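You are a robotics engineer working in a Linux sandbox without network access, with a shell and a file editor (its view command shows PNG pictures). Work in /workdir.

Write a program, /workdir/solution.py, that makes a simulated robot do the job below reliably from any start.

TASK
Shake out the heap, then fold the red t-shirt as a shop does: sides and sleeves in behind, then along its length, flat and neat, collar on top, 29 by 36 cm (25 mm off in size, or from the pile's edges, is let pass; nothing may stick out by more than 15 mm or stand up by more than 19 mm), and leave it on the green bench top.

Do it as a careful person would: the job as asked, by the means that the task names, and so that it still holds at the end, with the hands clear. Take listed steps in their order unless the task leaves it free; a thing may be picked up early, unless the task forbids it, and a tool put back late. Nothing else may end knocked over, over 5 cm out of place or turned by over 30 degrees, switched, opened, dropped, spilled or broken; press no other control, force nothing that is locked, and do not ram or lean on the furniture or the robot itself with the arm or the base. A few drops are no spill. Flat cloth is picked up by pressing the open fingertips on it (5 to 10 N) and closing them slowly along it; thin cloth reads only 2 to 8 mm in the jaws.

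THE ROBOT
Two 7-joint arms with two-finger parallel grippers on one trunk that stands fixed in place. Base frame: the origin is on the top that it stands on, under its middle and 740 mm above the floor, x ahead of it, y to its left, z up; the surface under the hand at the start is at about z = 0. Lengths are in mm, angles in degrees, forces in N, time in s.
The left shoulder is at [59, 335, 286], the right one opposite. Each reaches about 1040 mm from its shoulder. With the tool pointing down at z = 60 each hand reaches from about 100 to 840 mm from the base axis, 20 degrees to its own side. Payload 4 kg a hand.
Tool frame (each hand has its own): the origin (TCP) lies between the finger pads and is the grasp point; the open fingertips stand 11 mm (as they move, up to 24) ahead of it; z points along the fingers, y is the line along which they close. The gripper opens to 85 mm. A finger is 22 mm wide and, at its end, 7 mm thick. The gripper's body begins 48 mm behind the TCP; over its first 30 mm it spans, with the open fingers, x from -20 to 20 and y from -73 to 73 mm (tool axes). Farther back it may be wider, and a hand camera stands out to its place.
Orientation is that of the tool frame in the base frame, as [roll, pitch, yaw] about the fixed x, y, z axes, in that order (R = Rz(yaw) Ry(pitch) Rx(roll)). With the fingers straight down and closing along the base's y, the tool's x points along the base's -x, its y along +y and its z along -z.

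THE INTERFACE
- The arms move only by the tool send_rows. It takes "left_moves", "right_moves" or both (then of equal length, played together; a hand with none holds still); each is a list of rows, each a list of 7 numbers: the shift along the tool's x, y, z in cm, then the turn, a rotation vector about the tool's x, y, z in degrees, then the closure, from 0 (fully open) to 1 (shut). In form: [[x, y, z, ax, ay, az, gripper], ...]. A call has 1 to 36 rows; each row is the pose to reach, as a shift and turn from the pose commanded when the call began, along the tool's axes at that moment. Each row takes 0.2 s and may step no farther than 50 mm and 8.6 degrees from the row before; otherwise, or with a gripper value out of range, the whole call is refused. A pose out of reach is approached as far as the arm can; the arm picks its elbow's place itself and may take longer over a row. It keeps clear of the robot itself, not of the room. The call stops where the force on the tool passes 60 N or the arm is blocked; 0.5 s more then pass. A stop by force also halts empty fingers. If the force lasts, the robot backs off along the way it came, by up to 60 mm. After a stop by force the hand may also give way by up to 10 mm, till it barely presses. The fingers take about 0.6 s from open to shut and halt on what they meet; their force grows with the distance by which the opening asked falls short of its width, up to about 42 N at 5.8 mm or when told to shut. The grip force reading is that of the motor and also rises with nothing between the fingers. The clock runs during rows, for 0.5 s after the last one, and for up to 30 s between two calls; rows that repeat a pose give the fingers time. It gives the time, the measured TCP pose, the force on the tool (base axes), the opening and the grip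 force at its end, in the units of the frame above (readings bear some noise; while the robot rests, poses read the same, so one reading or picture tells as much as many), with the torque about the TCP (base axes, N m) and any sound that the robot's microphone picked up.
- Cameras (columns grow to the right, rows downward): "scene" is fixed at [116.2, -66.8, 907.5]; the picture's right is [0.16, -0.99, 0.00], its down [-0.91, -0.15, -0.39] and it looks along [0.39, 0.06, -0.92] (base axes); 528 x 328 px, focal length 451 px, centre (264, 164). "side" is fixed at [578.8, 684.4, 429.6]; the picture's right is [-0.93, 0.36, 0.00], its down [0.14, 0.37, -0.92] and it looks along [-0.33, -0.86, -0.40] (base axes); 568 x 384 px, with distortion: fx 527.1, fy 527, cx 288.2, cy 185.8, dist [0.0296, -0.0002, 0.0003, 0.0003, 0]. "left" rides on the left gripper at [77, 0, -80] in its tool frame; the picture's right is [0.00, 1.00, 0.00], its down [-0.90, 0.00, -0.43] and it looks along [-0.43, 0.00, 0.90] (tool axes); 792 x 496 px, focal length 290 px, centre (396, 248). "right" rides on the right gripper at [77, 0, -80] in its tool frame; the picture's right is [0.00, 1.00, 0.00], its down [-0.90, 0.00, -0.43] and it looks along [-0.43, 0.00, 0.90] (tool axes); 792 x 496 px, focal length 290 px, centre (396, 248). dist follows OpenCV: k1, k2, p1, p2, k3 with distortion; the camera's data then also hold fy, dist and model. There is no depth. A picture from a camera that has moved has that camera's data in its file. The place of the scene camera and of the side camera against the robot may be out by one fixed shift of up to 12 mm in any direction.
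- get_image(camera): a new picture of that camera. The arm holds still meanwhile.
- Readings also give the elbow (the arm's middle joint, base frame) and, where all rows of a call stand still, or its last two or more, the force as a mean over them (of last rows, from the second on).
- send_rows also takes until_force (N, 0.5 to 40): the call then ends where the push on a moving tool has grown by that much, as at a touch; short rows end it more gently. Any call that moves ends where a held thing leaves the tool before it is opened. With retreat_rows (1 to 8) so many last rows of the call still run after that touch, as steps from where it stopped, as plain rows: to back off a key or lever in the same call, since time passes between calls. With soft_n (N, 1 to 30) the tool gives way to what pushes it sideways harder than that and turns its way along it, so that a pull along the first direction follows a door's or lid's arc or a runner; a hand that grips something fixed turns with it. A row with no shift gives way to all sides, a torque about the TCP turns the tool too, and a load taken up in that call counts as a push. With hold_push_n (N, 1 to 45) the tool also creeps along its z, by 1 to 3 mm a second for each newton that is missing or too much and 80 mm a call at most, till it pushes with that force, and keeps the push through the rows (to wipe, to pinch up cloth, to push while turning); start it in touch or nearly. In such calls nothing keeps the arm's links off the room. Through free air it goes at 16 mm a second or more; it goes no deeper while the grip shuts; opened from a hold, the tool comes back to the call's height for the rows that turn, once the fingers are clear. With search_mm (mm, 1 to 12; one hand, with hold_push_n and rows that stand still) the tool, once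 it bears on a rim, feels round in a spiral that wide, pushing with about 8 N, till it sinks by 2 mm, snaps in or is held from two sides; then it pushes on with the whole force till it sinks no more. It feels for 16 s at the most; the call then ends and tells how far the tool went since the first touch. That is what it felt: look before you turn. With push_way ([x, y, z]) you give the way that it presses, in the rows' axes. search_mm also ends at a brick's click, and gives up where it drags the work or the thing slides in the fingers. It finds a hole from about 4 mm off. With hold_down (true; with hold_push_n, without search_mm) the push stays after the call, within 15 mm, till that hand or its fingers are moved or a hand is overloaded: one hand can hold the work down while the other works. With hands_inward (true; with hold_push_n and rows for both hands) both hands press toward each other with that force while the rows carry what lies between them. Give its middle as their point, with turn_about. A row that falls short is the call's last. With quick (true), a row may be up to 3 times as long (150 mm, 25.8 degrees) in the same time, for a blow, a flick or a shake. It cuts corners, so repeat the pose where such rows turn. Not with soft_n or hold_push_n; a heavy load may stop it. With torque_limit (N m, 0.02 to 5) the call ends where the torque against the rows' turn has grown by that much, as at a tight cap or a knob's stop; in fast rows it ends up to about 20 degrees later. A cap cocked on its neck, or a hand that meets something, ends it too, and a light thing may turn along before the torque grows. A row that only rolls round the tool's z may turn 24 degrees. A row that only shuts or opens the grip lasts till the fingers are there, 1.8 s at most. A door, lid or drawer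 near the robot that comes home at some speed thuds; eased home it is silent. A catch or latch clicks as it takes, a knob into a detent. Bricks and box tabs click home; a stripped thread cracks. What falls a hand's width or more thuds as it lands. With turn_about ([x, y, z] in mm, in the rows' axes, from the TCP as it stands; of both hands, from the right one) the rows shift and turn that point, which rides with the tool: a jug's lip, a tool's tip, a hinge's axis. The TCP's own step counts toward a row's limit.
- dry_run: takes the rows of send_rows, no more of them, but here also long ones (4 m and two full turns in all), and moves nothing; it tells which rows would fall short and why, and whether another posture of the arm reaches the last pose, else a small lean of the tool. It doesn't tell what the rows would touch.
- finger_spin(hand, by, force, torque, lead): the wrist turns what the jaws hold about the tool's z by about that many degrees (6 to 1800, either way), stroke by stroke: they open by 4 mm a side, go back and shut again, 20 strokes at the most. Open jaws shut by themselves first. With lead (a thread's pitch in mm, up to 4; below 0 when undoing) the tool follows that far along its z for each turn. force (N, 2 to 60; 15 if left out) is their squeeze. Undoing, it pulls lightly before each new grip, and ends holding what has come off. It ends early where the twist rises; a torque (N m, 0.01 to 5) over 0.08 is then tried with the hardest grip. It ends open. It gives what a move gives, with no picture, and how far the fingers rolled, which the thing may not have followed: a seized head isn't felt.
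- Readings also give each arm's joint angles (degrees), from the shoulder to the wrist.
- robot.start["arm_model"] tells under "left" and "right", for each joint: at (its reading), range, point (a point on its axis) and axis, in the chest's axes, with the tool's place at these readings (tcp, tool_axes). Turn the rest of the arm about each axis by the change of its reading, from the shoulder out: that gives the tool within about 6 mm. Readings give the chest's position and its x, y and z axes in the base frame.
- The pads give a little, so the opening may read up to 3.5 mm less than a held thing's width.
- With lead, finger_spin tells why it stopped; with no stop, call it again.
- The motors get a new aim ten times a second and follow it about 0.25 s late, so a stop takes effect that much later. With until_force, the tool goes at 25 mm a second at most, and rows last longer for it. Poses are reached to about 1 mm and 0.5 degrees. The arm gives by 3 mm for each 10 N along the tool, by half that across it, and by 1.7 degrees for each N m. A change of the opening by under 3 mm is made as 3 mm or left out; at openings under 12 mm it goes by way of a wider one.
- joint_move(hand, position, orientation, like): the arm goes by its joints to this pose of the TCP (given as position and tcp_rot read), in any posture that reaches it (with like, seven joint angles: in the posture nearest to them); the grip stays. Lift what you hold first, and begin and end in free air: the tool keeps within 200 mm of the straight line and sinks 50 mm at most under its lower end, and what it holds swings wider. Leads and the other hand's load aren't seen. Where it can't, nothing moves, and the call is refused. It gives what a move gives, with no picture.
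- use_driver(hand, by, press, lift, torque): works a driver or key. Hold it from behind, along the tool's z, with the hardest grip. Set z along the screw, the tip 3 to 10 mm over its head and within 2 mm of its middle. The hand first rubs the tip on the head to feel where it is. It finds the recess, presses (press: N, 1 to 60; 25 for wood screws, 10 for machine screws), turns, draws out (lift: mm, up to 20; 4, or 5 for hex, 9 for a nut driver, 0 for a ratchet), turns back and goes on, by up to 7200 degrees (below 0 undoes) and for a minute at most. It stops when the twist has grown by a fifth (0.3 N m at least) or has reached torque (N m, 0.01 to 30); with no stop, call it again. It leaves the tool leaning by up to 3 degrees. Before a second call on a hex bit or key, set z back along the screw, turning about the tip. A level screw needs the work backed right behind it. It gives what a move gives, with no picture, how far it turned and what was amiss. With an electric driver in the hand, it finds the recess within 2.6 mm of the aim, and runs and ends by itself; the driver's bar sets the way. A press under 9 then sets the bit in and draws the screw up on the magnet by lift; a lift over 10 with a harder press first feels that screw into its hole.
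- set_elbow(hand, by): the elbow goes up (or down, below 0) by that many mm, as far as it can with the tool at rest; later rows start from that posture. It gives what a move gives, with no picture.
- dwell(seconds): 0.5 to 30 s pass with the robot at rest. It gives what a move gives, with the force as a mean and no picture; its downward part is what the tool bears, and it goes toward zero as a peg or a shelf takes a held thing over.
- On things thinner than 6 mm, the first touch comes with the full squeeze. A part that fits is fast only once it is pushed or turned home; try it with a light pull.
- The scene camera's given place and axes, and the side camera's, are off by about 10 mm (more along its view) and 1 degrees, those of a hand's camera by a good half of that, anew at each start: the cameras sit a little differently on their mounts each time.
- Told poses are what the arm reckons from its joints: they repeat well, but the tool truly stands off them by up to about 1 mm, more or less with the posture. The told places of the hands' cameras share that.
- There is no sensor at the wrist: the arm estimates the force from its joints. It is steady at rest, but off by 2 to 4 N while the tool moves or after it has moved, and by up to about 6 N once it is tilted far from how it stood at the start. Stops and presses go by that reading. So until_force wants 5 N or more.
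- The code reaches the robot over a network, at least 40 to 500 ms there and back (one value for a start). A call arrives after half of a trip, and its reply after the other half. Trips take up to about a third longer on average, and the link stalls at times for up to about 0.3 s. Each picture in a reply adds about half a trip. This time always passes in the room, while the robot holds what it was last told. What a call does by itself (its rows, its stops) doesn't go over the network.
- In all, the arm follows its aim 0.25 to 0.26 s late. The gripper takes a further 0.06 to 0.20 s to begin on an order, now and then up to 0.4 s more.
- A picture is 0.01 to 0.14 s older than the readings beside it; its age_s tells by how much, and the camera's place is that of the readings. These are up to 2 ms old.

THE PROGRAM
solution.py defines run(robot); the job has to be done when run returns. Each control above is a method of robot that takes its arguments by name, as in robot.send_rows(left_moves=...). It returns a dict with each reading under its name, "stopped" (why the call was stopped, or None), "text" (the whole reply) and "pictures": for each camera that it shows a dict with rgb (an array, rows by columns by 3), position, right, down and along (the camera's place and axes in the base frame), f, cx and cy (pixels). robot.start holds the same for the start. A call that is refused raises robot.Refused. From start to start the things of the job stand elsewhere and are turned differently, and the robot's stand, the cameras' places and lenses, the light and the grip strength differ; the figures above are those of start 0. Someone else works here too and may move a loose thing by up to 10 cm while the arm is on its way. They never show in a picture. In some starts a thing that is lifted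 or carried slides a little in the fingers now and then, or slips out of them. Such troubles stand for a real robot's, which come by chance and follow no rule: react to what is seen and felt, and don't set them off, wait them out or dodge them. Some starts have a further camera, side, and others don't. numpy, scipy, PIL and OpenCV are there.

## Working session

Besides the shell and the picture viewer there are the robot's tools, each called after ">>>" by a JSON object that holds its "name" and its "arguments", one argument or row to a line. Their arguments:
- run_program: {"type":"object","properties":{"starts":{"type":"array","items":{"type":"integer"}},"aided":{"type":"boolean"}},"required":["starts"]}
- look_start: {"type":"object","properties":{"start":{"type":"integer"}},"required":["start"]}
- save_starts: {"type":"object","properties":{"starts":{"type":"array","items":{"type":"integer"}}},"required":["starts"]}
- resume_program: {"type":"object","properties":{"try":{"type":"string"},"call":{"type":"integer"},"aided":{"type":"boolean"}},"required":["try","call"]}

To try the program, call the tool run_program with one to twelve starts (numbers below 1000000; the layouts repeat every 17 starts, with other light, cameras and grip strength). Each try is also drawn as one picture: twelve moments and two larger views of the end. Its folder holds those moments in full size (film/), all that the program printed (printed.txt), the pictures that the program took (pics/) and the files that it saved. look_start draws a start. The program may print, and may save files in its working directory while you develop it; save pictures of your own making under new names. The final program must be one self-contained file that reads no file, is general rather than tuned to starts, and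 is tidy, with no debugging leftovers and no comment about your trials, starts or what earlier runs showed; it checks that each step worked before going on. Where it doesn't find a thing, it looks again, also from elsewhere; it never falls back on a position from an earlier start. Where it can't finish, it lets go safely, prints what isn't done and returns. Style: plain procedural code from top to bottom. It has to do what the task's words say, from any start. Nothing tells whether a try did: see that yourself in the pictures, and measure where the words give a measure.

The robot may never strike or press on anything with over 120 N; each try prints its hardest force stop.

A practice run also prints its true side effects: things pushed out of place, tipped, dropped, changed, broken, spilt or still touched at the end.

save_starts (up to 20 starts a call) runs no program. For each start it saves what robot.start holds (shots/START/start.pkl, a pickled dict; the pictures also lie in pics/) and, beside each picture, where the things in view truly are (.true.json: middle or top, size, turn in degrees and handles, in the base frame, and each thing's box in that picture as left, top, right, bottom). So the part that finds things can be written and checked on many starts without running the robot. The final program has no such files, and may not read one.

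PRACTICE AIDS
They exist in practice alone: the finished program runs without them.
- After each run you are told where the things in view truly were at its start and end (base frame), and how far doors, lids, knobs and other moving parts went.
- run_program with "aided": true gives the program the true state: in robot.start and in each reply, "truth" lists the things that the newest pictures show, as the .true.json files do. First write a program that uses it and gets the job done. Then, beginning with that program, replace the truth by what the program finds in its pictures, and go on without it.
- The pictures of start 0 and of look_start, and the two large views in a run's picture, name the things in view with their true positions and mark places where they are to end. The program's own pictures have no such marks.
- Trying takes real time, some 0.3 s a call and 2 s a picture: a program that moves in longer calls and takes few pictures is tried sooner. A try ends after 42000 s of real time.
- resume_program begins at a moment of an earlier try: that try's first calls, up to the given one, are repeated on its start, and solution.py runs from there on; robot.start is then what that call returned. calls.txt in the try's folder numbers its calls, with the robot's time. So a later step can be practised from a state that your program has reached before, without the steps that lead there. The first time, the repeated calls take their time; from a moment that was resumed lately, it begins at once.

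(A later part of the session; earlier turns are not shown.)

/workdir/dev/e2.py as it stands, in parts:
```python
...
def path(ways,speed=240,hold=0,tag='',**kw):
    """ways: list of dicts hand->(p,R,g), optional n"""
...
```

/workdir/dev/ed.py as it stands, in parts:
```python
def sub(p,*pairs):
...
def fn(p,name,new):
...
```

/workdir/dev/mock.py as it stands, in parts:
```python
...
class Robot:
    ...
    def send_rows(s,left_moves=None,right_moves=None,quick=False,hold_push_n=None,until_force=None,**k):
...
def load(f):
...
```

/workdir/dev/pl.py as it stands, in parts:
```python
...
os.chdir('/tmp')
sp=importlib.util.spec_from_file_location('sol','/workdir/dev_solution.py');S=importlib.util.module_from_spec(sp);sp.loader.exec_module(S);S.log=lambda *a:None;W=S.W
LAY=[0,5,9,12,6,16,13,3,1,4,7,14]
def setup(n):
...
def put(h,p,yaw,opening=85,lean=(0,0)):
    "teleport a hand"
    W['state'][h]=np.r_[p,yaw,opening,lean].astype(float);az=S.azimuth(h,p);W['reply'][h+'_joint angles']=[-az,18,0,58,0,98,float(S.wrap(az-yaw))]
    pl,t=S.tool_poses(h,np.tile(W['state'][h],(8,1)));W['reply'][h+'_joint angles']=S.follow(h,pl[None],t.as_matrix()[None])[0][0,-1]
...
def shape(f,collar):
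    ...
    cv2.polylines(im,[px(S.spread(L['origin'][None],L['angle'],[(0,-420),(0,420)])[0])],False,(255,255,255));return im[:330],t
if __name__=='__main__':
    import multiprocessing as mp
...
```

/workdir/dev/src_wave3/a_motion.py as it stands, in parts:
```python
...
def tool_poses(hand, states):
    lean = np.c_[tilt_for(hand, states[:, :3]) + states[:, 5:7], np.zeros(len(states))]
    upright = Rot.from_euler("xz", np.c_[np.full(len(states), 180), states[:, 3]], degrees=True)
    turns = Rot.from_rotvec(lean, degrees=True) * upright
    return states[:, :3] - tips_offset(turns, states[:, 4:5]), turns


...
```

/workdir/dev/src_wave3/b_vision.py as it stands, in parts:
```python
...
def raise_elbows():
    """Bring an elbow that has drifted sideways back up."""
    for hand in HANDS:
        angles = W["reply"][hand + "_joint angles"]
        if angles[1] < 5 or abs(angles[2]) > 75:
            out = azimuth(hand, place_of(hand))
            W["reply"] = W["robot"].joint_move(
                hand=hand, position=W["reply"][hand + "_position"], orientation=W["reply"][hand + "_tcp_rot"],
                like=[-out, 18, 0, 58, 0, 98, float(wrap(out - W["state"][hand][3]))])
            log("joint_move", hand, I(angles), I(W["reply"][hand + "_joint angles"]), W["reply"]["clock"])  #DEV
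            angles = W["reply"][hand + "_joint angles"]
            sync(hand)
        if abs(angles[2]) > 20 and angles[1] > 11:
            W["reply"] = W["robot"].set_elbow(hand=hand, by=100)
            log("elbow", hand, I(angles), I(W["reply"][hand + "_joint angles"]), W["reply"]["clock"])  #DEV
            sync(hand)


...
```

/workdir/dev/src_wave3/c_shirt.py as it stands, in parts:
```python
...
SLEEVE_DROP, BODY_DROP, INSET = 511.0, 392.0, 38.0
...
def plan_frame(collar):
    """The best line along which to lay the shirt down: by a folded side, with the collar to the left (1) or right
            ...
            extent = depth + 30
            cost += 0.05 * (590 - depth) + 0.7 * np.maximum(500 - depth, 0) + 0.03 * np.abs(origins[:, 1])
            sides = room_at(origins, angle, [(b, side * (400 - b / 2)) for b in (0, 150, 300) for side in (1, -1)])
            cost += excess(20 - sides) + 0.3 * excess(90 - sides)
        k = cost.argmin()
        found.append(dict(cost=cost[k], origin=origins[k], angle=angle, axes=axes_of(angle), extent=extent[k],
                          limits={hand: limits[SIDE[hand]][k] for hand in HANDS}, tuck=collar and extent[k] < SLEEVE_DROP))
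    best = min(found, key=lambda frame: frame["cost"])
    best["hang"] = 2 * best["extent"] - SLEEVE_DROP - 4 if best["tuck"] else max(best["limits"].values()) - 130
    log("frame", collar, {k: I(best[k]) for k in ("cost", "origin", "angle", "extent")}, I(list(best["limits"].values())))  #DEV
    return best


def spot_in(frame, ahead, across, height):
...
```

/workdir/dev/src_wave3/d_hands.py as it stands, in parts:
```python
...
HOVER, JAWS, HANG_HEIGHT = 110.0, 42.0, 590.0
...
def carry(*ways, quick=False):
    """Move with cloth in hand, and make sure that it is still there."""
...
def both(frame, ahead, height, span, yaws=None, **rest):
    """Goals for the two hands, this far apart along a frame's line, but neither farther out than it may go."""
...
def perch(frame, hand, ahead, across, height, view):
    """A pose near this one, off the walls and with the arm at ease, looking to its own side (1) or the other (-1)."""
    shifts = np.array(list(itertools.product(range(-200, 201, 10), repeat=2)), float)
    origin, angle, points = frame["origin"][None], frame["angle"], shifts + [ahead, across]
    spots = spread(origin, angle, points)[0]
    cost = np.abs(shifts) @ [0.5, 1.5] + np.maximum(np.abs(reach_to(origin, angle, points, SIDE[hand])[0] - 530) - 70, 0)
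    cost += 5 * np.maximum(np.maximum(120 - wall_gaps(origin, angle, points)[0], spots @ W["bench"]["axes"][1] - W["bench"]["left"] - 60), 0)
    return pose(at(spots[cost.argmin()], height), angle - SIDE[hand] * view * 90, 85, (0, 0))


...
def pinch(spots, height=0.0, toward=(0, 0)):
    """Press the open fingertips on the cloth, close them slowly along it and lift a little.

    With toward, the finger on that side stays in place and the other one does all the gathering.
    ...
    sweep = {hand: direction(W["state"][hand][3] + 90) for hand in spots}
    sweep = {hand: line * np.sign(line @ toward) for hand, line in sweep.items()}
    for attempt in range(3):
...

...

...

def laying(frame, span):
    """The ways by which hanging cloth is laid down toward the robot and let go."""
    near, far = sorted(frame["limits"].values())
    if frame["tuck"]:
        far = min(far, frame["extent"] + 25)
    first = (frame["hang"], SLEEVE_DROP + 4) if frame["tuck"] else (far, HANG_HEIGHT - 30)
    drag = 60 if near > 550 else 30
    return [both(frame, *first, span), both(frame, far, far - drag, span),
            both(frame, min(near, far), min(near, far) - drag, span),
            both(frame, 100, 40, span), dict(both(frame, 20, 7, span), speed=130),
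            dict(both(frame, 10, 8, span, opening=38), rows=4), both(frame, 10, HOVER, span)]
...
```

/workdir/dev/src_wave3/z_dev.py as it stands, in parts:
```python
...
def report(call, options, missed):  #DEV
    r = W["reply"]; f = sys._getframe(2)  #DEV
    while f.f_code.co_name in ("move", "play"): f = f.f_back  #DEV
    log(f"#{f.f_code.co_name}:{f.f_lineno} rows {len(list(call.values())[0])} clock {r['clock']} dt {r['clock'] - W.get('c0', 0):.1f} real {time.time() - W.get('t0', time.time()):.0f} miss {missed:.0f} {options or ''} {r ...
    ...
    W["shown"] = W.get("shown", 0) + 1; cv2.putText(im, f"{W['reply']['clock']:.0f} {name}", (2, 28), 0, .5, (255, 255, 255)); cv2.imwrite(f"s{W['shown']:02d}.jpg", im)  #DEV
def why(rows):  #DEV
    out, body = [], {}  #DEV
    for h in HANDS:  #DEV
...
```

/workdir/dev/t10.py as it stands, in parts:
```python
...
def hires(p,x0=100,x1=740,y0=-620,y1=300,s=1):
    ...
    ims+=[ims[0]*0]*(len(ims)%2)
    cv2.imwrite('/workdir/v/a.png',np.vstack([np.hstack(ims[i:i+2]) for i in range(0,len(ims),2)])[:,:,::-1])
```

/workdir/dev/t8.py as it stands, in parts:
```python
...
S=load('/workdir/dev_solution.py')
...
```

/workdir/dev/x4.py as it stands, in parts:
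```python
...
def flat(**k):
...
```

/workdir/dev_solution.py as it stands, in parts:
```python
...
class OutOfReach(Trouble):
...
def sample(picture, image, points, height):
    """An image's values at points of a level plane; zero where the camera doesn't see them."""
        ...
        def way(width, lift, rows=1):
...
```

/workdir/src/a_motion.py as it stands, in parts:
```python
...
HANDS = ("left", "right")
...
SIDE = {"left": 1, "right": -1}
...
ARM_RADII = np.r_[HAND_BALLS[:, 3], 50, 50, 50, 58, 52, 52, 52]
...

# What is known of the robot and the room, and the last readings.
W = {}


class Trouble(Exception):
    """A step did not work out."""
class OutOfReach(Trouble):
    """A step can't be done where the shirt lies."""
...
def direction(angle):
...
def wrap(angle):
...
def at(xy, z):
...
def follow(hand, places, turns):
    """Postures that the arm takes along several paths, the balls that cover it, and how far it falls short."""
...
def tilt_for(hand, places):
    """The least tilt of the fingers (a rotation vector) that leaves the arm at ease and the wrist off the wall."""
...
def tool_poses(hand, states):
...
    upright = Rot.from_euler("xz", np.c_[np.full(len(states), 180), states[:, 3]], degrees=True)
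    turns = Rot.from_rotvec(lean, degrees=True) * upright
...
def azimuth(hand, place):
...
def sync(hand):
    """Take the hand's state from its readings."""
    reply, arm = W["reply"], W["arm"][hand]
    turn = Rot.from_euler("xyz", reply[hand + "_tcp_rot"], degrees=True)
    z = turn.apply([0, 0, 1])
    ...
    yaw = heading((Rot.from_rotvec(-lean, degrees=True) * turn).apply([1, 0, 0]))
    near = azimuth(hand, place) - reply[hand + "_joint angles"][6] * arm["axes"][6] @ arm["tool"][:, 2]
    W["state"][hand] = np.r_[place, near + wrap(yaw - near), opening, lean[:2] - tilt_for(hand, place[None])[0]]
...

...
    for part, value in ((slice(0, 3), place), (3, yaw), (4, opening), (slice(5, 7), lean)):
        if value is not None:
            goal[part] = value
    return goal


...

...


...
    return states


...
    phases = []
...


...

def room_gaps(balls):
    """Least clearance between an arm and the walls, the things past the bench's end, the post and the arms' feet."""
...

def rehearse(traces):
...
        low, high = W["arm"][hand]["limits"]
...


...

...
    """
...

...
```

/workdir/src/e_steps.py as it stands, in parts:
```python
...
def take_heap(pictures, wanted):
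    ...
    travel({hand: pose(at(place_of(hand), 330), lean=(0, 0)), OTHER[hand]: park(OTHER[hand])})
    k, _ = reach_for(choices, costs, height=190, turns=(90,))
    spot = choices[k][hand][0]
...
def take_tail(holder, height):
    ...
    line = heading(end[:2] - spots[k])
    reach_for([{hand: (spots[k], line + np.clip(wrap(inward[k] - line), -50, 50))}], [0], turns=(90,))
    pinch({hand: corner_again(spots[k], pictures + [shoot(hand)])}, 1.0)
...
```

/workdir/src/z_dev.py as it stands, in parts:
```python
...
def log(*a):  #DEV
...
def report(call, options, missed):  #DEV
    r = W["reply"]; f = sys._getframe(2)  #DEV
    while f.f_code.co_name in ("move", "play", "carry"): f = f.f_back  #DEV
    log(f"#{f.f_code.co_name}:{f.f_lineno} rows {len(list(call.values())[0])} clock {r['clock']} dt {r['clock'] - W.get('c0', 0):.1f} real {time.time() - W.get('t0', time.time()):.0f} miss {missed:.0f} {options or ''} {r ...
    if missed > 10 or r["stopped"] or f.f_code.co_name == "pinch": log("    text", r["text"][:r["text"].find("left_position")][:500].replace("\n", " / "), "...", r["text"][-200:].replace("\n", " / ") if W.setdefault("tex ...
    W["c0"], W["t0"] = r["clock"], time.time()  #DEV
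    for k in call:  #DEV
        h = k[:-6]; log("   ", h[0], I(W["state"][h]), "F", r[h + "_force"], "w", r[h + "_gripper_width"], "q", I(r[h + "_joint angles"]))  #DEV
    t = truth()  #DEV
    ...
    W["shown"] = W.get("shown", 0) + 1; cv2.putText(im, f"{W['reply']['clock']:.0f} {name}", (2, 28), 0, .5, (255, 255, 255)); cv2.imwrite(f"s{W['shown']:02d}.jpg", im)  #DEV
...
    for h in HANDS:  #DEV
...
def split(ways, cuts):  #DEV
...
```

```bash
cd /workdir; cat dev/ed.py; python3 - <<'E'
s=open('src/a_motion.py').read()
head=s[:s.index('def pose(place=None')]
room=s[s.index('def room_gaps'):s.index('def rehearse')]
head=head.replace('''    lean = np.c_[tilt_for(hand, states[:, :3]) + states[:, 5:7], np.zeros(len(states))]
''','''    places, index = np.unique(states[:, :3].round(3), axis=0, return_inverse=True)
    lean = np.c_[tilt_for(hand, places)[index.ravel()] + states[:, 5:7], np.zeros(len(states))]
''')
new='''def pose(place=None, yaw=None, opening=None, lean=None, play=0):
    """A hand's goal; what is left out stays as it is, and the place may shift by about the play if need be."""
    goal = np.r_[np.full(7, np.nan), play]
    for part, value in ((slice(0, 3), place), (3, yaw), (4, opening), (slice(5, 7), lean)):
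        if value is not None:
            goal[part] = value
    return goal


# A way is a dict of goals by hand, maybe with a speed or a number of rows.

def goals_of(ways):
    """The present states of both hands, and then their goals in each way."""
    return np.array([[np.r_[W["state"][hand], 0] for hand in HANDS]]
                    + [[way.get(hand, pose()) for hand in HANDS] for way in ways])


def filled(goals):
    states = goals[..., :7].copy()
    for k in range(1, states.shape[-3]):
        states[..., k, :, :] = np.where(np.isnan(states[..., k, :, :]), states[..., k - 1, :, :], states[..., k, :, :])
    return states


def pacing(ways, quick=False, parts=12):
    """For each row that it takes to go through the ways, the share that each of their goals has in it."""
    states, fine = filled(goals_of(ways)), np.linspace(0, 1, parts + 1)
    between = states[:-1, None] + fine[:, None, None] * np.diff(states, axis=0)[:, None]
    speeds, need = np.array([(way.get("speed", 235), way.get("rows", 1) / parts) for way in ways]).T[..., None]
    for k, hand in enumerate(HANDS):
        places, turns = tool_poses(hand, between[:, :, k].reshape(-1, 7))
        angles = np.r_[np.degrees((turns[:-1].inv() * turns[1:]).magnitude()), 0].reshape(len(ways), -1)[:, :-1]
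        lengths = np.linalg.norm(np.diff(places.reshape(len(ways), -1, 3), axis=1), axis=2)
        need = np.maximum(need, np.maximum(angles / (20 if quick else 7.4), 5 * lengths / speeds))
    phases = []
    for k, steps in enumerate(need):
        clock, count = np.r_[0, np.cumsum(steps)], int(np.ceil(steps.sum() - 0.02))
        phases.extend(k + np.interp(np.linspace(0, clock[-1], count + 1)[1:], clock, fine))
    return np.maximum(1 - np.abs(np.array(phases)[:, None] - np.arange(len(ways) + 1)), 0)


def trace(ways, quick=False, parts=12):
    """Row by row states of both hands."""
    return np.tensordot(pacing(ways, quick, parts), filled(goals_of(ways)), 1)


'''+room+'''def rehearse(traces):
    """For each row of several traces, by how much (in mm or degrees) the arms would fall short, or come nearer to
    a joint's end, to the room or to each other than is safe. What is too near already counts if it gets nearer."""
    start = np.broadcast_to(goals_of([])[..., :7], (len(traces), 1, 2, 7))
    traces, faults, bodies = np.concatenate([start, traces], axis=1), [], []
    for k, hand in enumerate(HANDS):
        paths, index = np.unique(traces[:, :, k].round(3), axis=0, return_inverse=True)
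        places, turns = tool_poses(hand, paths.reshape(-1, 7))
        q, body, short = follow(hand, places.reshape(len(paths), -1, 3), turns.as_matrix().reshape(len(paths), -1, 3, 3))
        low, high = W["arm"][hand]["limits"]
        ends = np.maximum(JOINT_MARGINS - np.minimum(q - low, high - q), 0).sum(2)
        faults += [fault[index.ravel()] for fault in (2 * short - 3, ends, 16 - room_gaps(body))]
        bodies.append(body[index.ravel()].astype(np.float32))
    squares = [(body ** 2).sum(-1) for body in bodies]
    apart = np.sqrt(np.abs(squares[0][..., None] + squares[1][..., None, :] - 2 * bodies[0] @ bodies[1].swapaxes(2, 3)))
    faults = np.maximum(np.stack(faults + [18 - (apart - ARM_RADII[:, None] - ARM_RADII).min((2, 3))], -1), 0)
    return np.maximum(faults[:, 1:] - faults[:, :1], 0)


def ease(ways):
    """Turn and lean the hands, and shift the goals that have play, as little as lets the arms get through.

    Gives the new ways, the risk that is left, and a measure of how much was changed.
    """
    goals, shares = goals_of(ways), pacing(ways)
    states, give = filled(goals), np.zeros(goals.shape)
    travelled = np.linalg.norm(np.diff(states[..., :2], axis=0), axis=-1)
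    free = np.maximum(np.minimum(travelled / 100, 1), states[1:, :, 2] > 150) * ~np.isnan(goals[1:, :, :7]).all(-1)
    give[..., :3], give[1:, :, [3, 5, 6]] = goals[..., 7:] / 5, (free * (free > 0.3))[..., None] * [12, 8, 8]
    pressing = (states[..., 2] < 4) & (states[..., 4] > 0)
    tilts = np.stack([tilt_for(hand, states[:, k, :3]) for k, hand in enumerate(HANDS)], 1)

    def outcome(xs):
        change = np.zeros((len(xs),) + goals.shape)
        change[:, give > 0] = xs * give[give > 0]
        turned = np.cumsum(change[..., :7] * [0, 0, 0, 1, 0, 1, 1], axis=1)
        varied = filled(goals + change * (np.arange(8) < 3)) + turned
        faults = rehearse(np.einsum("rk,nkhs->nrhs", shares, varied))
        askew = ((tilts + varied[..., 5:7]) * np.moveaxis(direction(varied[..., 3]), 0, -1)).sum(-1)[:, pressing]
        strain = np.c_[xs, (turned[..., [3, 5, 6]] / [20, 12, 12]).reshape(len(xs), -1), 1.5 * askew]
        return varied, faults, strain

    def errors(xs):
        _, faults, strain = outcome(xs)
        return np.c_[faults.reshape(len(xs), -1), strain]

    def slopes(x):
        tried = errors(x + 0.1 * np.eye(len(x) + 1, len(x), -1))
        return (tried[1:] - tried[0]).T / 0.1

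    x = np.zeros((give > 0).sum())
    (varied,), (faults,), (strain,) = outcome(x[None])
    if len(x) and faults.max(0).sum() > 3:
        x = least_squares(lambda x: errors(x[None])[0], x, slopes, ftol=0.02, max_nfev=14).x
        (varied,), (faults,), (strain,) = outcome(x[None])
    ways = [dict(way, **dict(zip(HANDS, np.c_[state, [0, 0]]))) for way, state in zip(ways, varied[1:])]
    return ways, faults.max(0).sum(), np.linalg.norm(strain)


def choose(plans, costs=0):
    """The best of several lists of ways: its index, its eased ways and its risk."""
    traces = [trace(ways) for ways in plans]
    lengths = np.array([len(rows) for rows in traces])
    faults = rehearse(np.array([rows[np.minimum(np.arange(lengths.max()), len(rows) - 1)] for rows in traces]))
    costs, found = costs + lengths / 2, []
    for k in np.argsort(costs + np.sqrt((faults ** 2).sum((1, 2))) / 3)[:8]:
        ways, risk, strain = ease(plans[k])
        found.append((costs[k] + 4 * risk + 2 * strain, k, ways, risk))
        if risk < 5 and strain < 6:
            break
    log("choose of", len(plans), [(int(f[1]), round(f[0]), round(f[3])) for f in found], why(min(found, key=lambda f: f[0])[2]))  #DEV
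    return min(found, key=lambda f: f[0])[1:]


def play(rows, **options):
    """Send a trace; it is trouble if it doesn't run to its end."""
    hands = [k for k, hand in enumerate(HANDS) if not np.allclose(rows[:, k], W["state"][hand])] or [0]
    for first in range(0, len(rows), 36):
        call, ends = {}, {}
        for k in hands:
            hand, states = HANDS[k], rows[first:first + 36, k]
            places, turns = tool_poses(hand, np.vstack([W["state"][hand], states]))
            back = turns[0].inv()
            call[hand + "_moves"] = np.c_[back.apply(places[1:] - places[0]) / 10,
                                          (back * turns[1:]).as_rotvec(degrees=True),
                                          np.clip(1 - states[:, 4] / 85, 0, 1)].tolist()
            ends[hand] = states[-1].copy(), places[-1]
        reply = W["reply"] = W["robot"].send_rows(**call, **options)
        missed = 0
        for hand, (state, place) in ends.items():
            if not reply["stopped"]:
                W["state"][hand] = state
            elif reply[hand + "_gripper_width"] > 16 or W["state"][hand][4] > 0:
                W["state"][hand][4] = min(reply[hand + "_gripper_width"], 85)
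            miss = np.linalg.norm(place - reply[hand + "_position"])
            missed = max(missed, miss)
            if reply["stopped"] or miss > 15 or miss > 5 and state[2] > 100 and state[4] > 0:
                sync(hand)
        report(call, options, missed)  #DEV
        if reply["stopped"] or missed > 30:
            raise Trouble(reply["stopped"] or "an arm fell short")


def move(*ways, quick=False):
    ways, risk, strain = ease(ways)
    log("risk", round(risk), "strain", round(strain, 1), why(ways)) if risk > 2 or strain > 1 else None  #DEV
    if risk > MOST_RISK:
        raise Trouble("the way is not free")
    play(trace(ways, quick, 96), **({"quick": True} if quick else {}))
'''
head=head.replace("\n\n# What is known of the robot","\nJOINT_MARGINS, MOST_RISK = np.array([8, 8, 8, 3, 8, 5, 10]), 24\n\n# What is known of the robot")
open('src/a_motion.py','w').write(head+new)
z=open('src/z_dev.py').read()
z=z.replace('''def why(rows):  #DEV
    out, body = [], {}  #DEV''','''def why(ways):  #DEV
    out, body, rows = [], {}, dict(zip(HANDS, trace(ways).swapaxes(0, 1)))  #DEV''')
z=z.replace('''while f.f_code.co_name in ("move", "play")''','''while f.f_code.co_name in ("move", "play", "carry")''')
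z=z.replace('''    W["c0"], W["t0"] =''','''    if missed > 10 or r["stopped"] or f.f_code.co_name == "pinch": log("    text", r["text"][:r["text"].find("left_position")][:500].replace("\\n", " / "), "...", r["text"][-200:].replace("\\n", " / ") if W.setdefault("texts", []).append(0) or len(W["texts"]) < 3 else "")  #DEV
    W["c0"], W["t0"] =''')
open('src/z_dev.py','w').write(z)
E
grep -rh -i -m1 -A3 'text' runs/00[3-9]_start0/log.txt runs/00[3-9]_start0/printed.txt 2>/dev/null | head -10 | cut -c1-400
```

```text
def sub(p,*pairs):
    p='/workdir/src/'+p;s=open(p).read()
    for a,b in pairs:
        assert a in s,a
        s=s.replace(a,b)
    open(p,'w').write(s)
def fn(p,name,new):
    "replace a whole top-level function"
    import re
    p='/workdir/src/'+p;s=open(p).read();m=re.search(r'^def '+name+r'\(.*?(?=\n\n\n|\n*\Z)',s,re.S|re.M);assert m,name
    open(p,'w').write(s[:m.start()]+new.strip('\n')+s[m.end():])
dict_keys(['stopped', 'text', 'clock', 'left_position', 'left_tcp_rot', 'left_force', 'left_torque', 'left_gripper_width', 'left_grasp_force', 'left_joint angles', 'left_elbow', 'right_position', 'right_tcp_rot', 'right_force', 'right_torque', 'right_gripper_width', 'right_grasp_force', 'right_joint angles', 'right_elbow', "left joints allow a turn about the tool's z of", 'chest position', 'chest 
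move clock 3.4 real 32.6 None [([427.8, 259.2, 60.0], [-1.9, 0.5, 3.0], 85.3)] []
move clock 8.3 real 201.2 None [([428.6, 258.8, 61.9], [0.2, 1.8, 4.5], 14.3)] []
move clock 10.9 real 94.8 None [([427.1, 259.7, 398.7], [3.0, 1.5, -2.3], 14.0)] []
```

```bash
cd /workdir; python3 - <<'E'
import sys;sys.path.insert(0,'dev')
from ed import *
sub('a_motion.py',('''    give[..., :3], give[1:, :, [3, 5, 6]] = goals[..., 7:] / 5, (free * (free > 0.3))[..., None] * [12, 8, 8]
''','''    give[1:, :, [3, 5, 6]] = (free * (free > 0.3))[..., None] * [12, 8, 8]
    give[..., :2], give[..., 2] = goals[..., 7:] / 5, np.minimum(goals[..., 7], states[..., 2] - 100) / 5
'''))
sub('z_dev.py',('''r["text"][:r["text"].find("left_position")][:500].replace("\\n", " / "), "...", r["text"][-200:].replace("\\n", " / ") if W.setdefault("texts", []).append(0) or len(W["texts"]) < 3 else "")''','''[l[:300] for l in r["text"].split("\\n") if not l.startswith(("left", "right", "chest", "truth", "clock"))][:6])'''))
fn('d_hands.py','travel','''
def detour(goal):
    """Ways to a goal by a halfway point that has play, so that the arms can get round each other and the room."""
    return [{hand: np.r_[(W["state"][hand] + goal[hand][:7]) / 2, 150] for hand in goal}, goal]


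def travel(*goals):
    """Take the hands to the best of several goals."""
    carry(*choose([detour(goal) for goal in goals])[1])
''')
sub('d_hands.py',("angle - SIDE[hand] * view * 90, 85, (0, 0))","angle - SIDE[hand] * view * 90, 85, (0, 0), play=80)"))
fn('d_hands.py','pitched','''
def levelled(hand, spot, yaw):
    """The lean with which both fingertips meet the bench together."""
    return -direction(yaw) * (tilt_for(hand, at(spot, 0)[None])[0] @ direction(yaw))
''')
fn('d_hands.py','reach_for','''
def reach_for(choices, costs, then=lambda k, yaws: [], height=HOVER, crosswise=25, limit=MOST_RISK - 4):
    """Bring open hands over one of several sets of grips (by hand: a spot, and the line of the pleat to be pinched).

    The wrists are turned so that the ways given by then(k, yaws) can follow; at a cost, the pleat may lie crosswise.
    Gives the choice k and those ways, eased.
    """
    plans, notes = [], []
    for k, grips in enumerate(choices):
        for twists in itertools.product((0, 90, 180, 270), repeat=len(grips)):
            over, down, yaws = {}, {}, {}
            for (hand, (spot, line)), twist in zip(grips.items(), twists):
                yaws[hand] = azimuth(hand, spot) + wrap(line + twist - azimuth(hand, spot))
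                over[hand] = pose(at(spot, height), yaws[hand], JAWS, levelled(hand, spot, yaws[hand]))
                down[hand] = pose(at(spot, 0))
            plans.append(detour(over) + [down] + then(k, yaws))
            notes.append((k, costs[k] + crosswise * np.count_nonzero(np.mod(twists, 180))))
    index, ways, risk = choose(plans, [cost for _, cost in notes])
    if risk > limit:
        raise OutOfReach("the arms can't do it from here")
    move(*ways[:2])
    return notes[index][0], ways[3:]
''')
sub('d_hands.py',("line * np.sign(line @ toward)","line * (line @ toward)"))
fn('d_hands.py','laying','''
def laying(frame, span):
    """The ways by which hanging cloth is laid down toward the robot and let go.

    The hands first go outward and down, so that what is too long for the bench comes to lie tucked under.
    """
    return [*[both(frame, ahead, ahead - frame["drag"], span) for ahead in sorted(set(frame["limits"].values()))[::-1]],
            both(frame, 100, 40, span), dict(both(frame, 20, 7, span), speed=130),
            dict(both(frame, 10, 8, span, opening=38), rows=4), both(frame, 10, HOVER, span)]
''')
sub('c_shirt.py',('''    best["hang"] = 2 * best["extent"] - SLEEVE_DROP - 4 if best["tuck"] else max(best["limits"].values()) - 130
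''','''    if best["tuck"]:
        best["limits"] = {hand: min(limit, best["extent"] + 25) for hand, limit in best["limits"].items()}
    far = max(best["limits"].values())
    best["drag"] = np.clip((far - 400) / 3, 10, 60)
    best["hang"] = min(2 * far - best["drag"] - HANG_HEIGHT, far - 100)
'''))
sub('a_motion.py',("costs, found = costs + lengths / 2, []","costs, found = lengths / 2 + costs, []"))
sub('e_steps.py',("k, _ = reach_for(choices, costs, height=190, turns=(90,))","k, _ = reach_for(choices, costs, height=190, crosswise=10)"),
 ("[0], turns=(90,))","[0], crosswise=10)"))
fn('e_steps.py','rolling','''
def rolling(hands, starts, ends, way, top, rests):
    """The ways by which pinched cloth is rolled over from its starts to its ends, let go and stroked flat."""
    peaks = np.minimum(top, 0.38 * (ends - starts) @ way)
    slopes = peaks[:, None] * way / 0.78

    def stage(spots, heights, opening=0, **pace):
        return dict({hand: pose(at(spot, height), opening=opening, lean=(0, 0))
                     for hand, spot, height in zip(hands, spots, heights)}, **pace)

    return [stage(starts + slopes, peaks, speed=200), stage(ends - slopes, peaks, speed=220),
            stage(ends, rests, speed=130), stage(ends + 10 * way, rests, JAWS, rows=4),
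            stage(ends + 55 * way, rests + 4, JAWS, rows=3), stage(ends + 60 * way, [HOVER] * 2, JAWS)]
''')
E
cat > dev/or.py <<'E'
"""oracle: eased rehearsal of hang/lay, F2, F3 for the planned frames"""
import sys,time;sys.path.insert(0,'/workdir/dev')
from pl import *
def jump(*ways,quick=False):
    rows=S.trace(list(ways))
    for k,h in enumerate(S.HANDS):
        p,t=S.tool_poses(h,rows[:,k]);W['reply'][h+'_joint angles']=S.follow(h,p[None],t.as_matrix()[None])[0][0,-1];W['state'][h]=rows[-1,k].copy()
S.move=jump
def home(f):
    for h in S.HANDS:
        g=S.perch(f,h,240,S.SIDE[h]*210,450,1);put(h,g[:3],g[3])
def att(name,fun,out):
    L=[];S.log=lambda *a:L.append(a);t=time.time()
    try:fun()
    except S.OutOfReach:pass
    a=[l for l in L if l[0]=='choose of'][-1];b=min(a[2],key=lambda x:x[1]);out.append((name,b[2],b[1],len(a[2]),round(time.time()-t),a[3]))
def test(f,c,stages='HFL'):
    out=[];sp=lambda a,b:S.spot_in(f,a,b,0)[:2];hands=S.HANDS[::c or 1];way=-f['axes'][0]
    if c==0:
        for span in(620,720,830):
            home(f);plans=[[S.both(f,f['hang'],590,span,dict(zip(S.HANDS,y)),lean=(0,0),opening=0)]+S.laying(f,span) for y in S.itertools.product(f['angle']+np.array([90,-90]),repeat=2)]
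            att(f'D{span}',lambda:S.choose(plans),out)
        return out
    if 'H' in stages:
        home(f);g={hands[0]:(sp(290,c*296),f['angle']+90),hands[1]:(sp(303,-c*290),f['angle']+90)}
        att('H',lambda:S.reach_for([g],[0],lambda k,y:[S.both(f,f['hang'],590,560,y,lean=(0,0),opening=0)]+S.laying(f,595),limit=999),out)
    if 'F' in stages:
        home(f);spots=np.array([sp(min(473,max(f['limits'].values())-f['drag']-18),c*190),sp(363,-c*298)]);st=spots+21*way;en=st+2*(sp(283,0)@way-st@way)[:,None]*way
        att('F2',lambda:S.reach_for([{h:(s,f['angle']+90) for h,s in zip(hands,spots)}],[0],lambda k,y:S.rolling(hands,st,en,way,140,np.array([14.,9])),limit=999),out)
    if 'L' in stages:
        home(f);way=-c*f['axes'][1];spots=np.array([sp(a,c*311) for a in(38,245)]);st=spots+21*way;en=np.array([sp(a,-c*293) for a in(38,245)]);H=(S.HANDS,S.HANDS[::-1])
        att('F3',lambda:S.reach_for([{h:(s,f['angle']) for h,s in zip(hh,spots)} for hh in H],[0,0],lambda k,y:S.rolling(H[k],st,en,way,85,np.array([21.,21])),limit=999),out)
    return out
def job(a):
    n,c=a;setup(n);f=S.plan_frame(c);r=test(f,c)
    return f"{n} c{c} cost {f['cost']:.0f} o {f['origin']} a {f['angle']:.0f} lim {list(map(int,f['limits'].values()))} "+' | '.join(f'{x[0]} r{x[1]} s{x[2]} n{x[3]} t{x[4]}' for x in r)+''.join(f'\n      {x[0]}: {x[5][:230]}' for x in r if x[1]>12)
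if __name__=='__main__':
    import multiprocessing as mp
    cs=[int(c) for c in sys.argv[1].split(',')];ns=[int(n) for n in sys.argv[2:]] or LAY
    with mp.Pool(2) as p:
        for r in p.imap(job,[(n,c) for n in ns for c in cs]):print(r,flush=True)
E
./build.sh; export OMP_NUM_THREADS=1 OPENBLAS_NUM_THREADS=1; time timeout 500 python3 dev/or.py 1,-1,0 0 13 3
```

```text
0 c1 cost 6 o [ 172. -160.] a 9 lim [585, 495] H r0 s55 n8 t8 | F2 r0 s27 n1 t1 | F3 r60 s290 n8 t7
      F3: left joint 4 0 row 32 at [443, -303, 85, 8, 0, 0, 12]; right short 129 row 0 at [506, -293, 435, 105, 83, 0, 1] q [52, 56, 136, 92, -56, 117, -175]; right joint 6 0 row 0 at [506, -293, 435, 105, 83, 0, 1]; right room -33 row 25 a
0 c-1 cost 47 o [220.  68.] a 0 lim [485, 485] H r0 s29 n1 t1 | F2 r0 s25 n1 t1 | F3 r0 s24 n1 t1
0 c0 cost 8 o [ 142. -220.] a 0 lim [555, 555] D620 r24 s135 n4 t2 | D720 r0 s40 n4 t3 | D830 r0 s32 n4 t2
      D620: right short 145 row 18 at [577, -506, 557, 106, 20, -11, -13] q [19, 61, 151, 68, -88, 114, -175]; right joint 6 0 row 0 at [515, -434, 456, 91, 82, -1, -1]; arms 6 row/balls [0, 4, 14] at [391, -6, 456, -83, 82, 0, 0] [515, -434,
13 c1 cost 50 o [ 118. -172.] a 15 lim [585, 425] H r19 s141 n8 t10 | F2 r1 s29 n1 t1 | F3 r66 s346 n8 t6
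      H: left joint 4 1 row 58 at [51, 118, 8, -171, 38, -7, 15]; left room 11 row 58 at [51, 118, 8, -171, 38, -7, 15]; right short 142 row 33 at [603, -339, 525, 123, 0, -6, -5] q [65, 30, 119, 83, -64, 92, -175]; right joint 6 0 row 0 a
      F3: left short 5 row 33 at [402, -286, 85, -83, 0, -5, 21] q [51, 81, -15, 2, -6, 103, 28]; left joint 4 0 row 33 at [402, -286, 85, -83, 0, -5, 21]; right short 123 row 0 at [495, -263, 432, 110, 83, -1, 1] q [57, 57, 136, 92, -55, 1
13 c-1 cost 115 o [118. 116.] a -15 lim [425, 585] H r0 s31 n1 t1 | F2 r0 s18 n1 t0 | F3 r1 s33 n1 t1
13 c0 cost 26 o [ 100. -220.] a 9 lim [560, 440] D620 r1 s39 n2 t2 | D720 r5 s41 n1 t1 | D830 r16 s91 n4 t3
      D830: right short 184 row 6 at [599, -561, 590, 119, 0, -8, -1] q [5, 58, 138, 48, -85, 117, -175]; right joint 6 0 row 0 at [530, -394, 470, 102, 73, -1, 0]; right room 1 row 11 at [599, -557, 487, 117, 0, -4, 0]
3 c1 cost 217 o [  94. -172.] a 6 lim [445, 385] H r129 s545 n8 t10 | F2 r22 s165 n8 t5 | F3 r72 s351 n8 t8
      H: left room 4 row 51 at [73, 125, 8, -82, 38, 0, 1]; right short 153 row 51 at [135, -467, 8, 97, 38, -3, 3] q [-175, -86, -76, 140, -71, 87, -104]; right joint 6 0 row 0 at [416, -359, 409, 96, 80, 0, 1]; right room 2 row 47 at [14
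      F2: right short 103 row 12 at [480, -425, 134, 97, 45, -7, 13] q [-158, -98, -40, 115, -87, 117, -175]; right joint 6 0 row 0 at [418, -355, 426, 96, 82, -1, 1]; right room -3 row 16 at [486, -430, 0, 97, 42, -8, 15]
      F3: left room 12 row 41 at [354, -299, 85, 2, 0, -30, 22]; right short 93 row 0 at [406, -314, 423, 101, 82, 0, 0] q [-133, -54, -43, 94, -48, 117, -175]; right joint 6 0 row 0 at [406, -314, 423, 101, 82, 0, 0]; right room -45 row 36
3 c-1 cost 216 o [ 94. 176.] a -6 lim [385, 445] H r3 s45 n1 t1 | F2 r1 s42 n8 t7 | F3 r7 s58 n5 t4
3 c0 cost 137 o [142. 152.] a 9 lim [415, 300] D620 r0 s19 n1 t1 | D720 r0 s19 n1 t1 | D830 r1 s26 n1 t1
real	1m0.488s
user	1m54.367s
sys	0m0.418s
```

```bash
cd /workdir; python3 -c "
import pickle,numpy as np
for n in (0,3,7):
  d=pickle.load(open(f'shots/{n}/start.pkl','rb'))
  for h in('left','right'):
    m=d['arm_model'][h];print(n,h,np.round(m['at']).tolist(),np.round(m['axis'],1).tolist(),np.round(m['tool_axes'],1).tolist(),d[h+'_position'])
"; grep -h joint_move runs/*/log.txt | head
```

```text
0 left [-9.0, 33.0, -46.0, 84.0, 24.0, 73.0, 141.0] [[0.0, 0.0, -1.0], [-0.2, 1.0, 0.0], [0.5, 0.1, 0.8], [0.5, 0.8, -0.4], [0.7, -0.6, -0.3], [0.6, 0.8, -0.0], [0.0, -0.0, -1.0]] [[-1.0, 0.0, -0.0], [0.0, 1.0, -0.0], [0.0, -0.0, -1.0]] [512.6, 177.2, 243.2]
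0 right [-18.0, 34.0, -47.0, 83.0, 25.0, 74.0, 149.0] [[0.0, 0.0, 1.0], [0.3, 1.0, 0.0], [-0.5, 0.2, -0.8], [-0.4, 0.8, 0.4], [-0.8, -0.5, 0.3], [-0.5, 0.9, -0.0], [0.0, 0.0, 1.0]] [[-1.0, -0.0, 0.0], [-0.0, 1.0, -0.0], [-0.0, -0.0, -1.0]] [532.0, -244.8, 245.4]
3 left [9.0, 14.0, 33.0, 93.0, -8.0, 75.0, -154.0] [[0.0, 0.0, -1.0], [0.2, 1.0, 0.0], [0.2, -0.0, 1.0], [-0.4, 0.9, 0.1], [0.9, 0.4, -0.3], [-0.4, 0.9, 0.0], [0.0, 0.0, -1.0]] [[-1.0, 0.0, -0.0], [0.0, 1.0, 0.0], [0.0, 0.0, -1.0]] [440.7, 446.1, 302.4]
3 right [47.0, 22.0, 0.0, 84.0, -0.0, 74.0, 133.0] [[0.0, 0.0, 1.0], [-0.7, 0.7, 0.0], [-0.3, -0.3, -0.9], [-0.7, 0.7, -0.0], [-0.7, -0.7, 0.3], [-0.7, 0.7, 0.0], [0.0, -0.0, 1.0]] [[-1.0, -0.0, 0.0], [-0.0, 1.0, 0.0], [-0.0, 0.0, -1.0]] [376.0, 7.1, 277.8]
7 left [21.0, 27.0, -20.0, 84.0, 9.0, 71.0, 138.0] [[0.0, 0.0, -1.0], [0.4, 0.9, 0.0], [0.4, -0.2, 0.9], [0.6, 0.8, -0.2], [0.7, -0.6, -0.3], [0.7, 0.7, -0.0], [-0.0, -0.0, -1.0]] [[-1.0, -0.0, 0.0], [-0.0, 1.0, -0.0], [-0.0, -0.0, -1.0]] [455.7, 64.2, 250.5]
7 right [-40.0, 26.0, -85.0, 92.0, 26.0, 86.0, 134.0] [[0.0, 0.0, 1.0], [0.6, 0.8, 0.0], [-0.3, 0.3, -0.9], [-0.6, 0.6, 0.4], [-0.7, -0.7, 0.1], [-0.7, 0.7, -0.0], [-0.0, -0.0, 1.0]] [[-1.0, 0.0, -0.0], [0.0, 1.0, 0.0], [0.0, 0.0, -1.0]] [402.4, -222.9, 340.1]
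```

```bash
cd /workdir; python3 - <<'E'
import sys;sys.path.insert(0,'dev')
from ed import *
sub('b_vision.py',("like=[-out, 18, 0, 58, 0, 98, float(wrap(out - W[\"state\"][hand][3]))])","like=[-SIDE[hand] * out, 18, 0, 58, 0, 98, SIDE[hand] * float(wrap(out - W[\"state\"][hand][3]))])"))
sub('a_motion.py',('''    reply, arm = W["reply"], W["arm"][hand]
''','''    reply = W["reply"]
'''),('''reply[hand + "_joint angles"][6] * arm["axes"][6] @ arm["tool"][:, 2]''','''SIDE[hand] * reply[hand + "_joint angles"][6]'''))
s=open('dev/pl.py').read().replace("[-az,18,0,58,0,98,float(S.wrap(az-yaw))]","[-az*S.SIDE[h],18,0,58,0,98,S.SIDE[h]*float(S.wrap(az-yaw))]");open('dev/pl.py','w').write(s)
E
./build.sh; export OMP_NUM_THREADS=1 OPENBLAS_NUM_THREADS=1; time timeout 570 python3 dev/or.py 1,-1,0 | cut -c1-250
```

```text
0 c1 cost 6 o [ 172. -160.] a 9 lim [585, 495] H r0 s30 n1 t1 | F2 r0 s18 n1 t0 | F3 r3 s35 n1 t0
0 c-1 cost 47 o [220.  68.] a 0 lim [485, 485] H r0 s29 n1 t1 | F2 r0 s25 n1 t1 | F3 r0 s24 n1 t1
0 c0 cost 8 o [ 142. -220.] a 0 lim [555, 555] D620 r0 s18 n1 t0 | D720 r0 s18 n1 t0 | D830 r1 s22 n1 t0
5 c1 cost 6 o [ 172. -160.] a 9 lim [585, 495] H r0 s30 n1 t1 | F2 r0 s18 n1 t0 | F3 r3 s33 n1 t0
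5 c-1 cost 11 o [184. 152.] a -27 lim [435, 590] H r5 s53 n1 t1 | F2 r0 s18 n1 t0 | F3 r2 s32 n1 t0
5 c0 cost 10 o [ 160. -172.] a -6 lim [500, 580] D620 r2 s26 n1 t0 | D720 r0 s19 n1 t0 | D830 r2 s27 n1 t0
9 c1 cost 6 o [ 172. -160.] a 9 lim [585, 495] H r0 s30 n1 t1 | F2 r0 s18 n1 t0 | F3 r3 s34 n1 t0
9 c-1 cost 50 o [244.  -4.] a 0 lim [460, 460] H r0 s28 n1 t1 | F2 r0 s27 n1 t1 | F3 r1 s27 n1 t1
9 c0 cost 8 o [ 142. -220.] a 0 lim [555, 555] D620 r0 s18 n1 t0 | D720 r0 s18 n1 t0 | D830 r1 s22 n1 t0
12 c1 cost 127 o [244. 116.] a 6 lim [490, 435] H r0 s29 n1 t1 | F2 r0 s25 n1 t1 | F3 r0 s50 n1 t1
12 c-1 cost 38 o [196. 296.] a -15 lim [450, 590] H r0 s34 n1 t1 | F2 r0 s19 n1 t0 | F3 r3 s33 n1 t0
12 c0 cost 8 o [136. 224.] a 0 lim [560, 560] D620 r0 s18 n1 t0 | D720 r0 s18 n1 t0 | D830 r2 s25 n1 t0
6 c1 cost 9 o [ 160. -172.] a 15 lim [590, 435] H r0 s30 n1 t1 | F2 r0 s18 n1 t0 | F3 r0 s23 n1 t0
6 c-1 cost 63 o [232.  20.] a 0 lim [425, 425] H r0 s29 n1 t0 | F2 r0 s29 n2 t1 | F3 r0 s26 n1 t1
6 c0 cost 11 o [ 142. -220.] a 0 lim [505, 505] D620 r1 s22 n1 t0 | D720 r1 s23 n1 t0 | D830 r3 s30 n1 t0
16 c1 cost 9 o [ 160. -172.] a 15 lim [590, 435] H r0 s30 n1 t1 | F2 r0 s18 n1 t0 | F3 r0 s23 n1 t0
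16 c-1 cost 60 o [226.  68.] a 0 lim [430, 430] H r0 s28 n1 t0 | F2 r0 s29 n2 t1 | F3 r0 s23 n1 t1
16 c0 cost 11 o [ 142. -220.] a 0 lim [505, 505] D620 r1 s22 n1 t0 | D720 r1 s23 n1 t0 | D830 r3 s30 n1 t0
13 c1 cost 50 o [ 118. -172.] a 15 lim [585, 425] H r1 s48 n3 t4 | F2 r0 s24 n1 t1 | F3 r0 s29 n1 t1
13 c-1 cost 115 o [118. 116.] a -15 lim [425, 585] H r0 s30 n1 t1 | F2 r0 s18 n1 t0 | F3 r0 s29 n1 t1
13 c0 cost 26 o [ 100. -220.] a 9 lim [560, 440] D620 r5 s47 n3 t3 | D720 r5 s42 n1 t1 | D830 r1 s27 n1 t1
3 c1 cost 217 o [  94. -172.] a 6 lim [445, 385] H r4 s54 n2 t2 | F2 r2 s46 n8 t6 | F3 r5 s51 n5 t4
3 c-1 cost 216 o [ 94. 176.] a -6 lim [385, 445] H r4 s48 n1 t1 | F2 r1 s40 n8 t7 | F3 r3 s48 n3 t3
3 c0 cost 137 o [142. 152.] a 9 lim [415, 300] D620 r0 s19 n1 t1 | D720 r0 s19 n1 t1 | D830 r1 s26 n1 t1
1 c1 cost 355 o [160. 248.] a 15 lim [460, 425] H r0 s27 n1 t0 | F2 r0 s23 n1 t1 | F3 r1 s67 n2 t2
1 c-1 cost 184 o [112. 260.] a 0 lim [453, 425] H r0 s33 n1 t1 | F2 r0 s16 n1 t0 | F3 r5 s49 n1 t1
1 c0 cost 81 o [214. 368.] a -15 lim [525, 365] D620 r0 s18 n1 t0 | D720 r1 s26 n1 t1 | D830 r31 s176 n4 t3
      D830: left joint 4 3 row 44 at [399, 748, 32, -99, 0, 46, -36]; left room -14 row 42 at [447, 735, 72, -105, 0, 48, -40]
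4 c1 cost 223 o [148.  92.] a -42 lim [430, 400] H r2 s48 n1 t2 | F2 r1 s39 n8 t7 | F3 r50 s233 n8 t5
      F3: left room 13 row 30 at [53, -70, 85, -45, 0, 6, 7]; right short 4 row 43 at [97, -331, 25, -22, 42, 1, 7] q [7, 39, 4, 145, -3, 33, -22]; right joint 4 0 row 43 at [97, -331, 25, -22, 42, 1, 7]; right room -22 row 45 at [94, -334,
4 c-1 cost 142 o [148. 164.] a -21 lim [408, 380] H r2 s50 n3 t4 | F2 r0 s17 n1 t1 | F3 r1 s26 n1 t0
4 c0 cost 57 o [154. 224.] a -21 lim [535, 375] D620 r3 s51 n4 t4 | D720 r2 s42 n3 t3 | D830 r0 s25 n1 t1
7 c1 cost 126 o [178.  80.] a -45 lim [435, 435] H r5 s59 n4 t6 | F2 r2 s38 n8 t8 | F3 r27 s142 n8 t6
      F3: right room -10 row 44 at [102, -343, 110, 131, 42, -15, 17]
7 c-1 cost 137 o [130. 128.] a -21 lim [448, 420] H r4 s49 n1 t1 | F2 r0 s17 n1 t0 | F3 r0 s25 n1 t1
7 c0 cost 31 o [166. 212.] a -24 lim [580, 420] D620 r1 s45 n4 t4 | D720 r21 s105 n4 t2 | D830 r8 s62 n4 t3
      D720: right joint 4 0 row 35 at [29, -121, 42, 61, 38, 5, 3]; right room -2 row 34 at [29, -121, 8, 61, 38, 5, 3]
14 c1 cost 433 o [124. 116.] a -39 lim [435, 370] H r1 s40 n1 t1 | F2 r6 s61 n8 t7 | F3 r59 s274 n8 t5
      F3: left room -10 row 31 at [38, -51, 85, -53, 0, 10, 13]; right room -15 row 45 at [92, -313, 110, 165, 42, -12, 24]
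14 c-1 cost 372 o [ 88. 176.] a -9 lim [393, 365] H r3 s44 n1 t1 | F2 r0 s14 n1 t0 | F3 r4 s47 n1 t1
14 c0 cost 95 o [136. 248.] a -15 lim [490, 330] D620 r3 s42 n1 t1 | D720 r2 s35 n1 t1 | D830 r4 s44 n1 t0
real	2m0.748s
user	3m53.107s
sys	0m0.491s
```

```bash
cd /workdir; grep -l dry_run runs/*/solution.py | head -3; grep -rh -i -E 'fall short|falls short|dry' runs/00[2-8]*/printed.txt runs/00[2-8]*/log.txt 2>/dev/null | cut -c1-420 | sort | uniq -c | sort -rn | head -12
```

```text
runs/003_start0/solution.py
      1 {'stopped': None, 'text': 'left hand would fall short: row 1 (row 1: joint 6 at its end (1 is at the shoulder); short by 297.0 mm and 0.0 degrees; no clear posture reaches the last pose from here)', 'left hand would fall short': 'row 1 (row 1: joint 6 at its end (1 is at the shoulder); short by 297.0 mm and 0.0 degrees; no clear posture reaches the last pose from here)', 'truth': [{'name': 'green bench top', 'top': [
```

```bash
cd /workdir; cat > dev/t14.py <<'E'
import sys; sys.path.insert(0,'/workdir/dev')
from t10 import *
ims=[]
for run in ('013_start30','013_start23','013_start22'):
    P,L=setup(run)
    c=[]
    for k,p in P.items():
        v=S.sample(p,p['free'].astype(np.float32),np.float32([[[0,0],[60,0],[-50,0],[0,60],[0,-60]]]),2.).min()
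        if v>.9:c.append((np.hypot(*p['position'][:2]),k))
    for d,k in sorted(c)[:2]:
        im=np.ascontiguousarray(np.uint8(np.clip(hires(P[k],-120,180,-400,120,.9)*1.8,0,255)));px=lambda x,y:(int((120-y)/.9),int((180-x)/.9))
        for r in(48,60):cv2.circle(im,px(0,0),int(r/.9),(255,255,0))
        cv2.circle(im,px(60,-330),int(50/.9),(255,255,0));cv2.putText(im,f"{run} {k} {np.round(P[k]['position'])}",(2,14),0,.45,(255,255,255));ims.append(im)
cv2.imwrite('/workdir/v/a.png',np.vstack([np.hstack(ims[i:i+2]) for i in range(0,len(ims)-1,2)])[:,:,::-1])
E
python3 dev/t14.py
```

```text
(no output)
```

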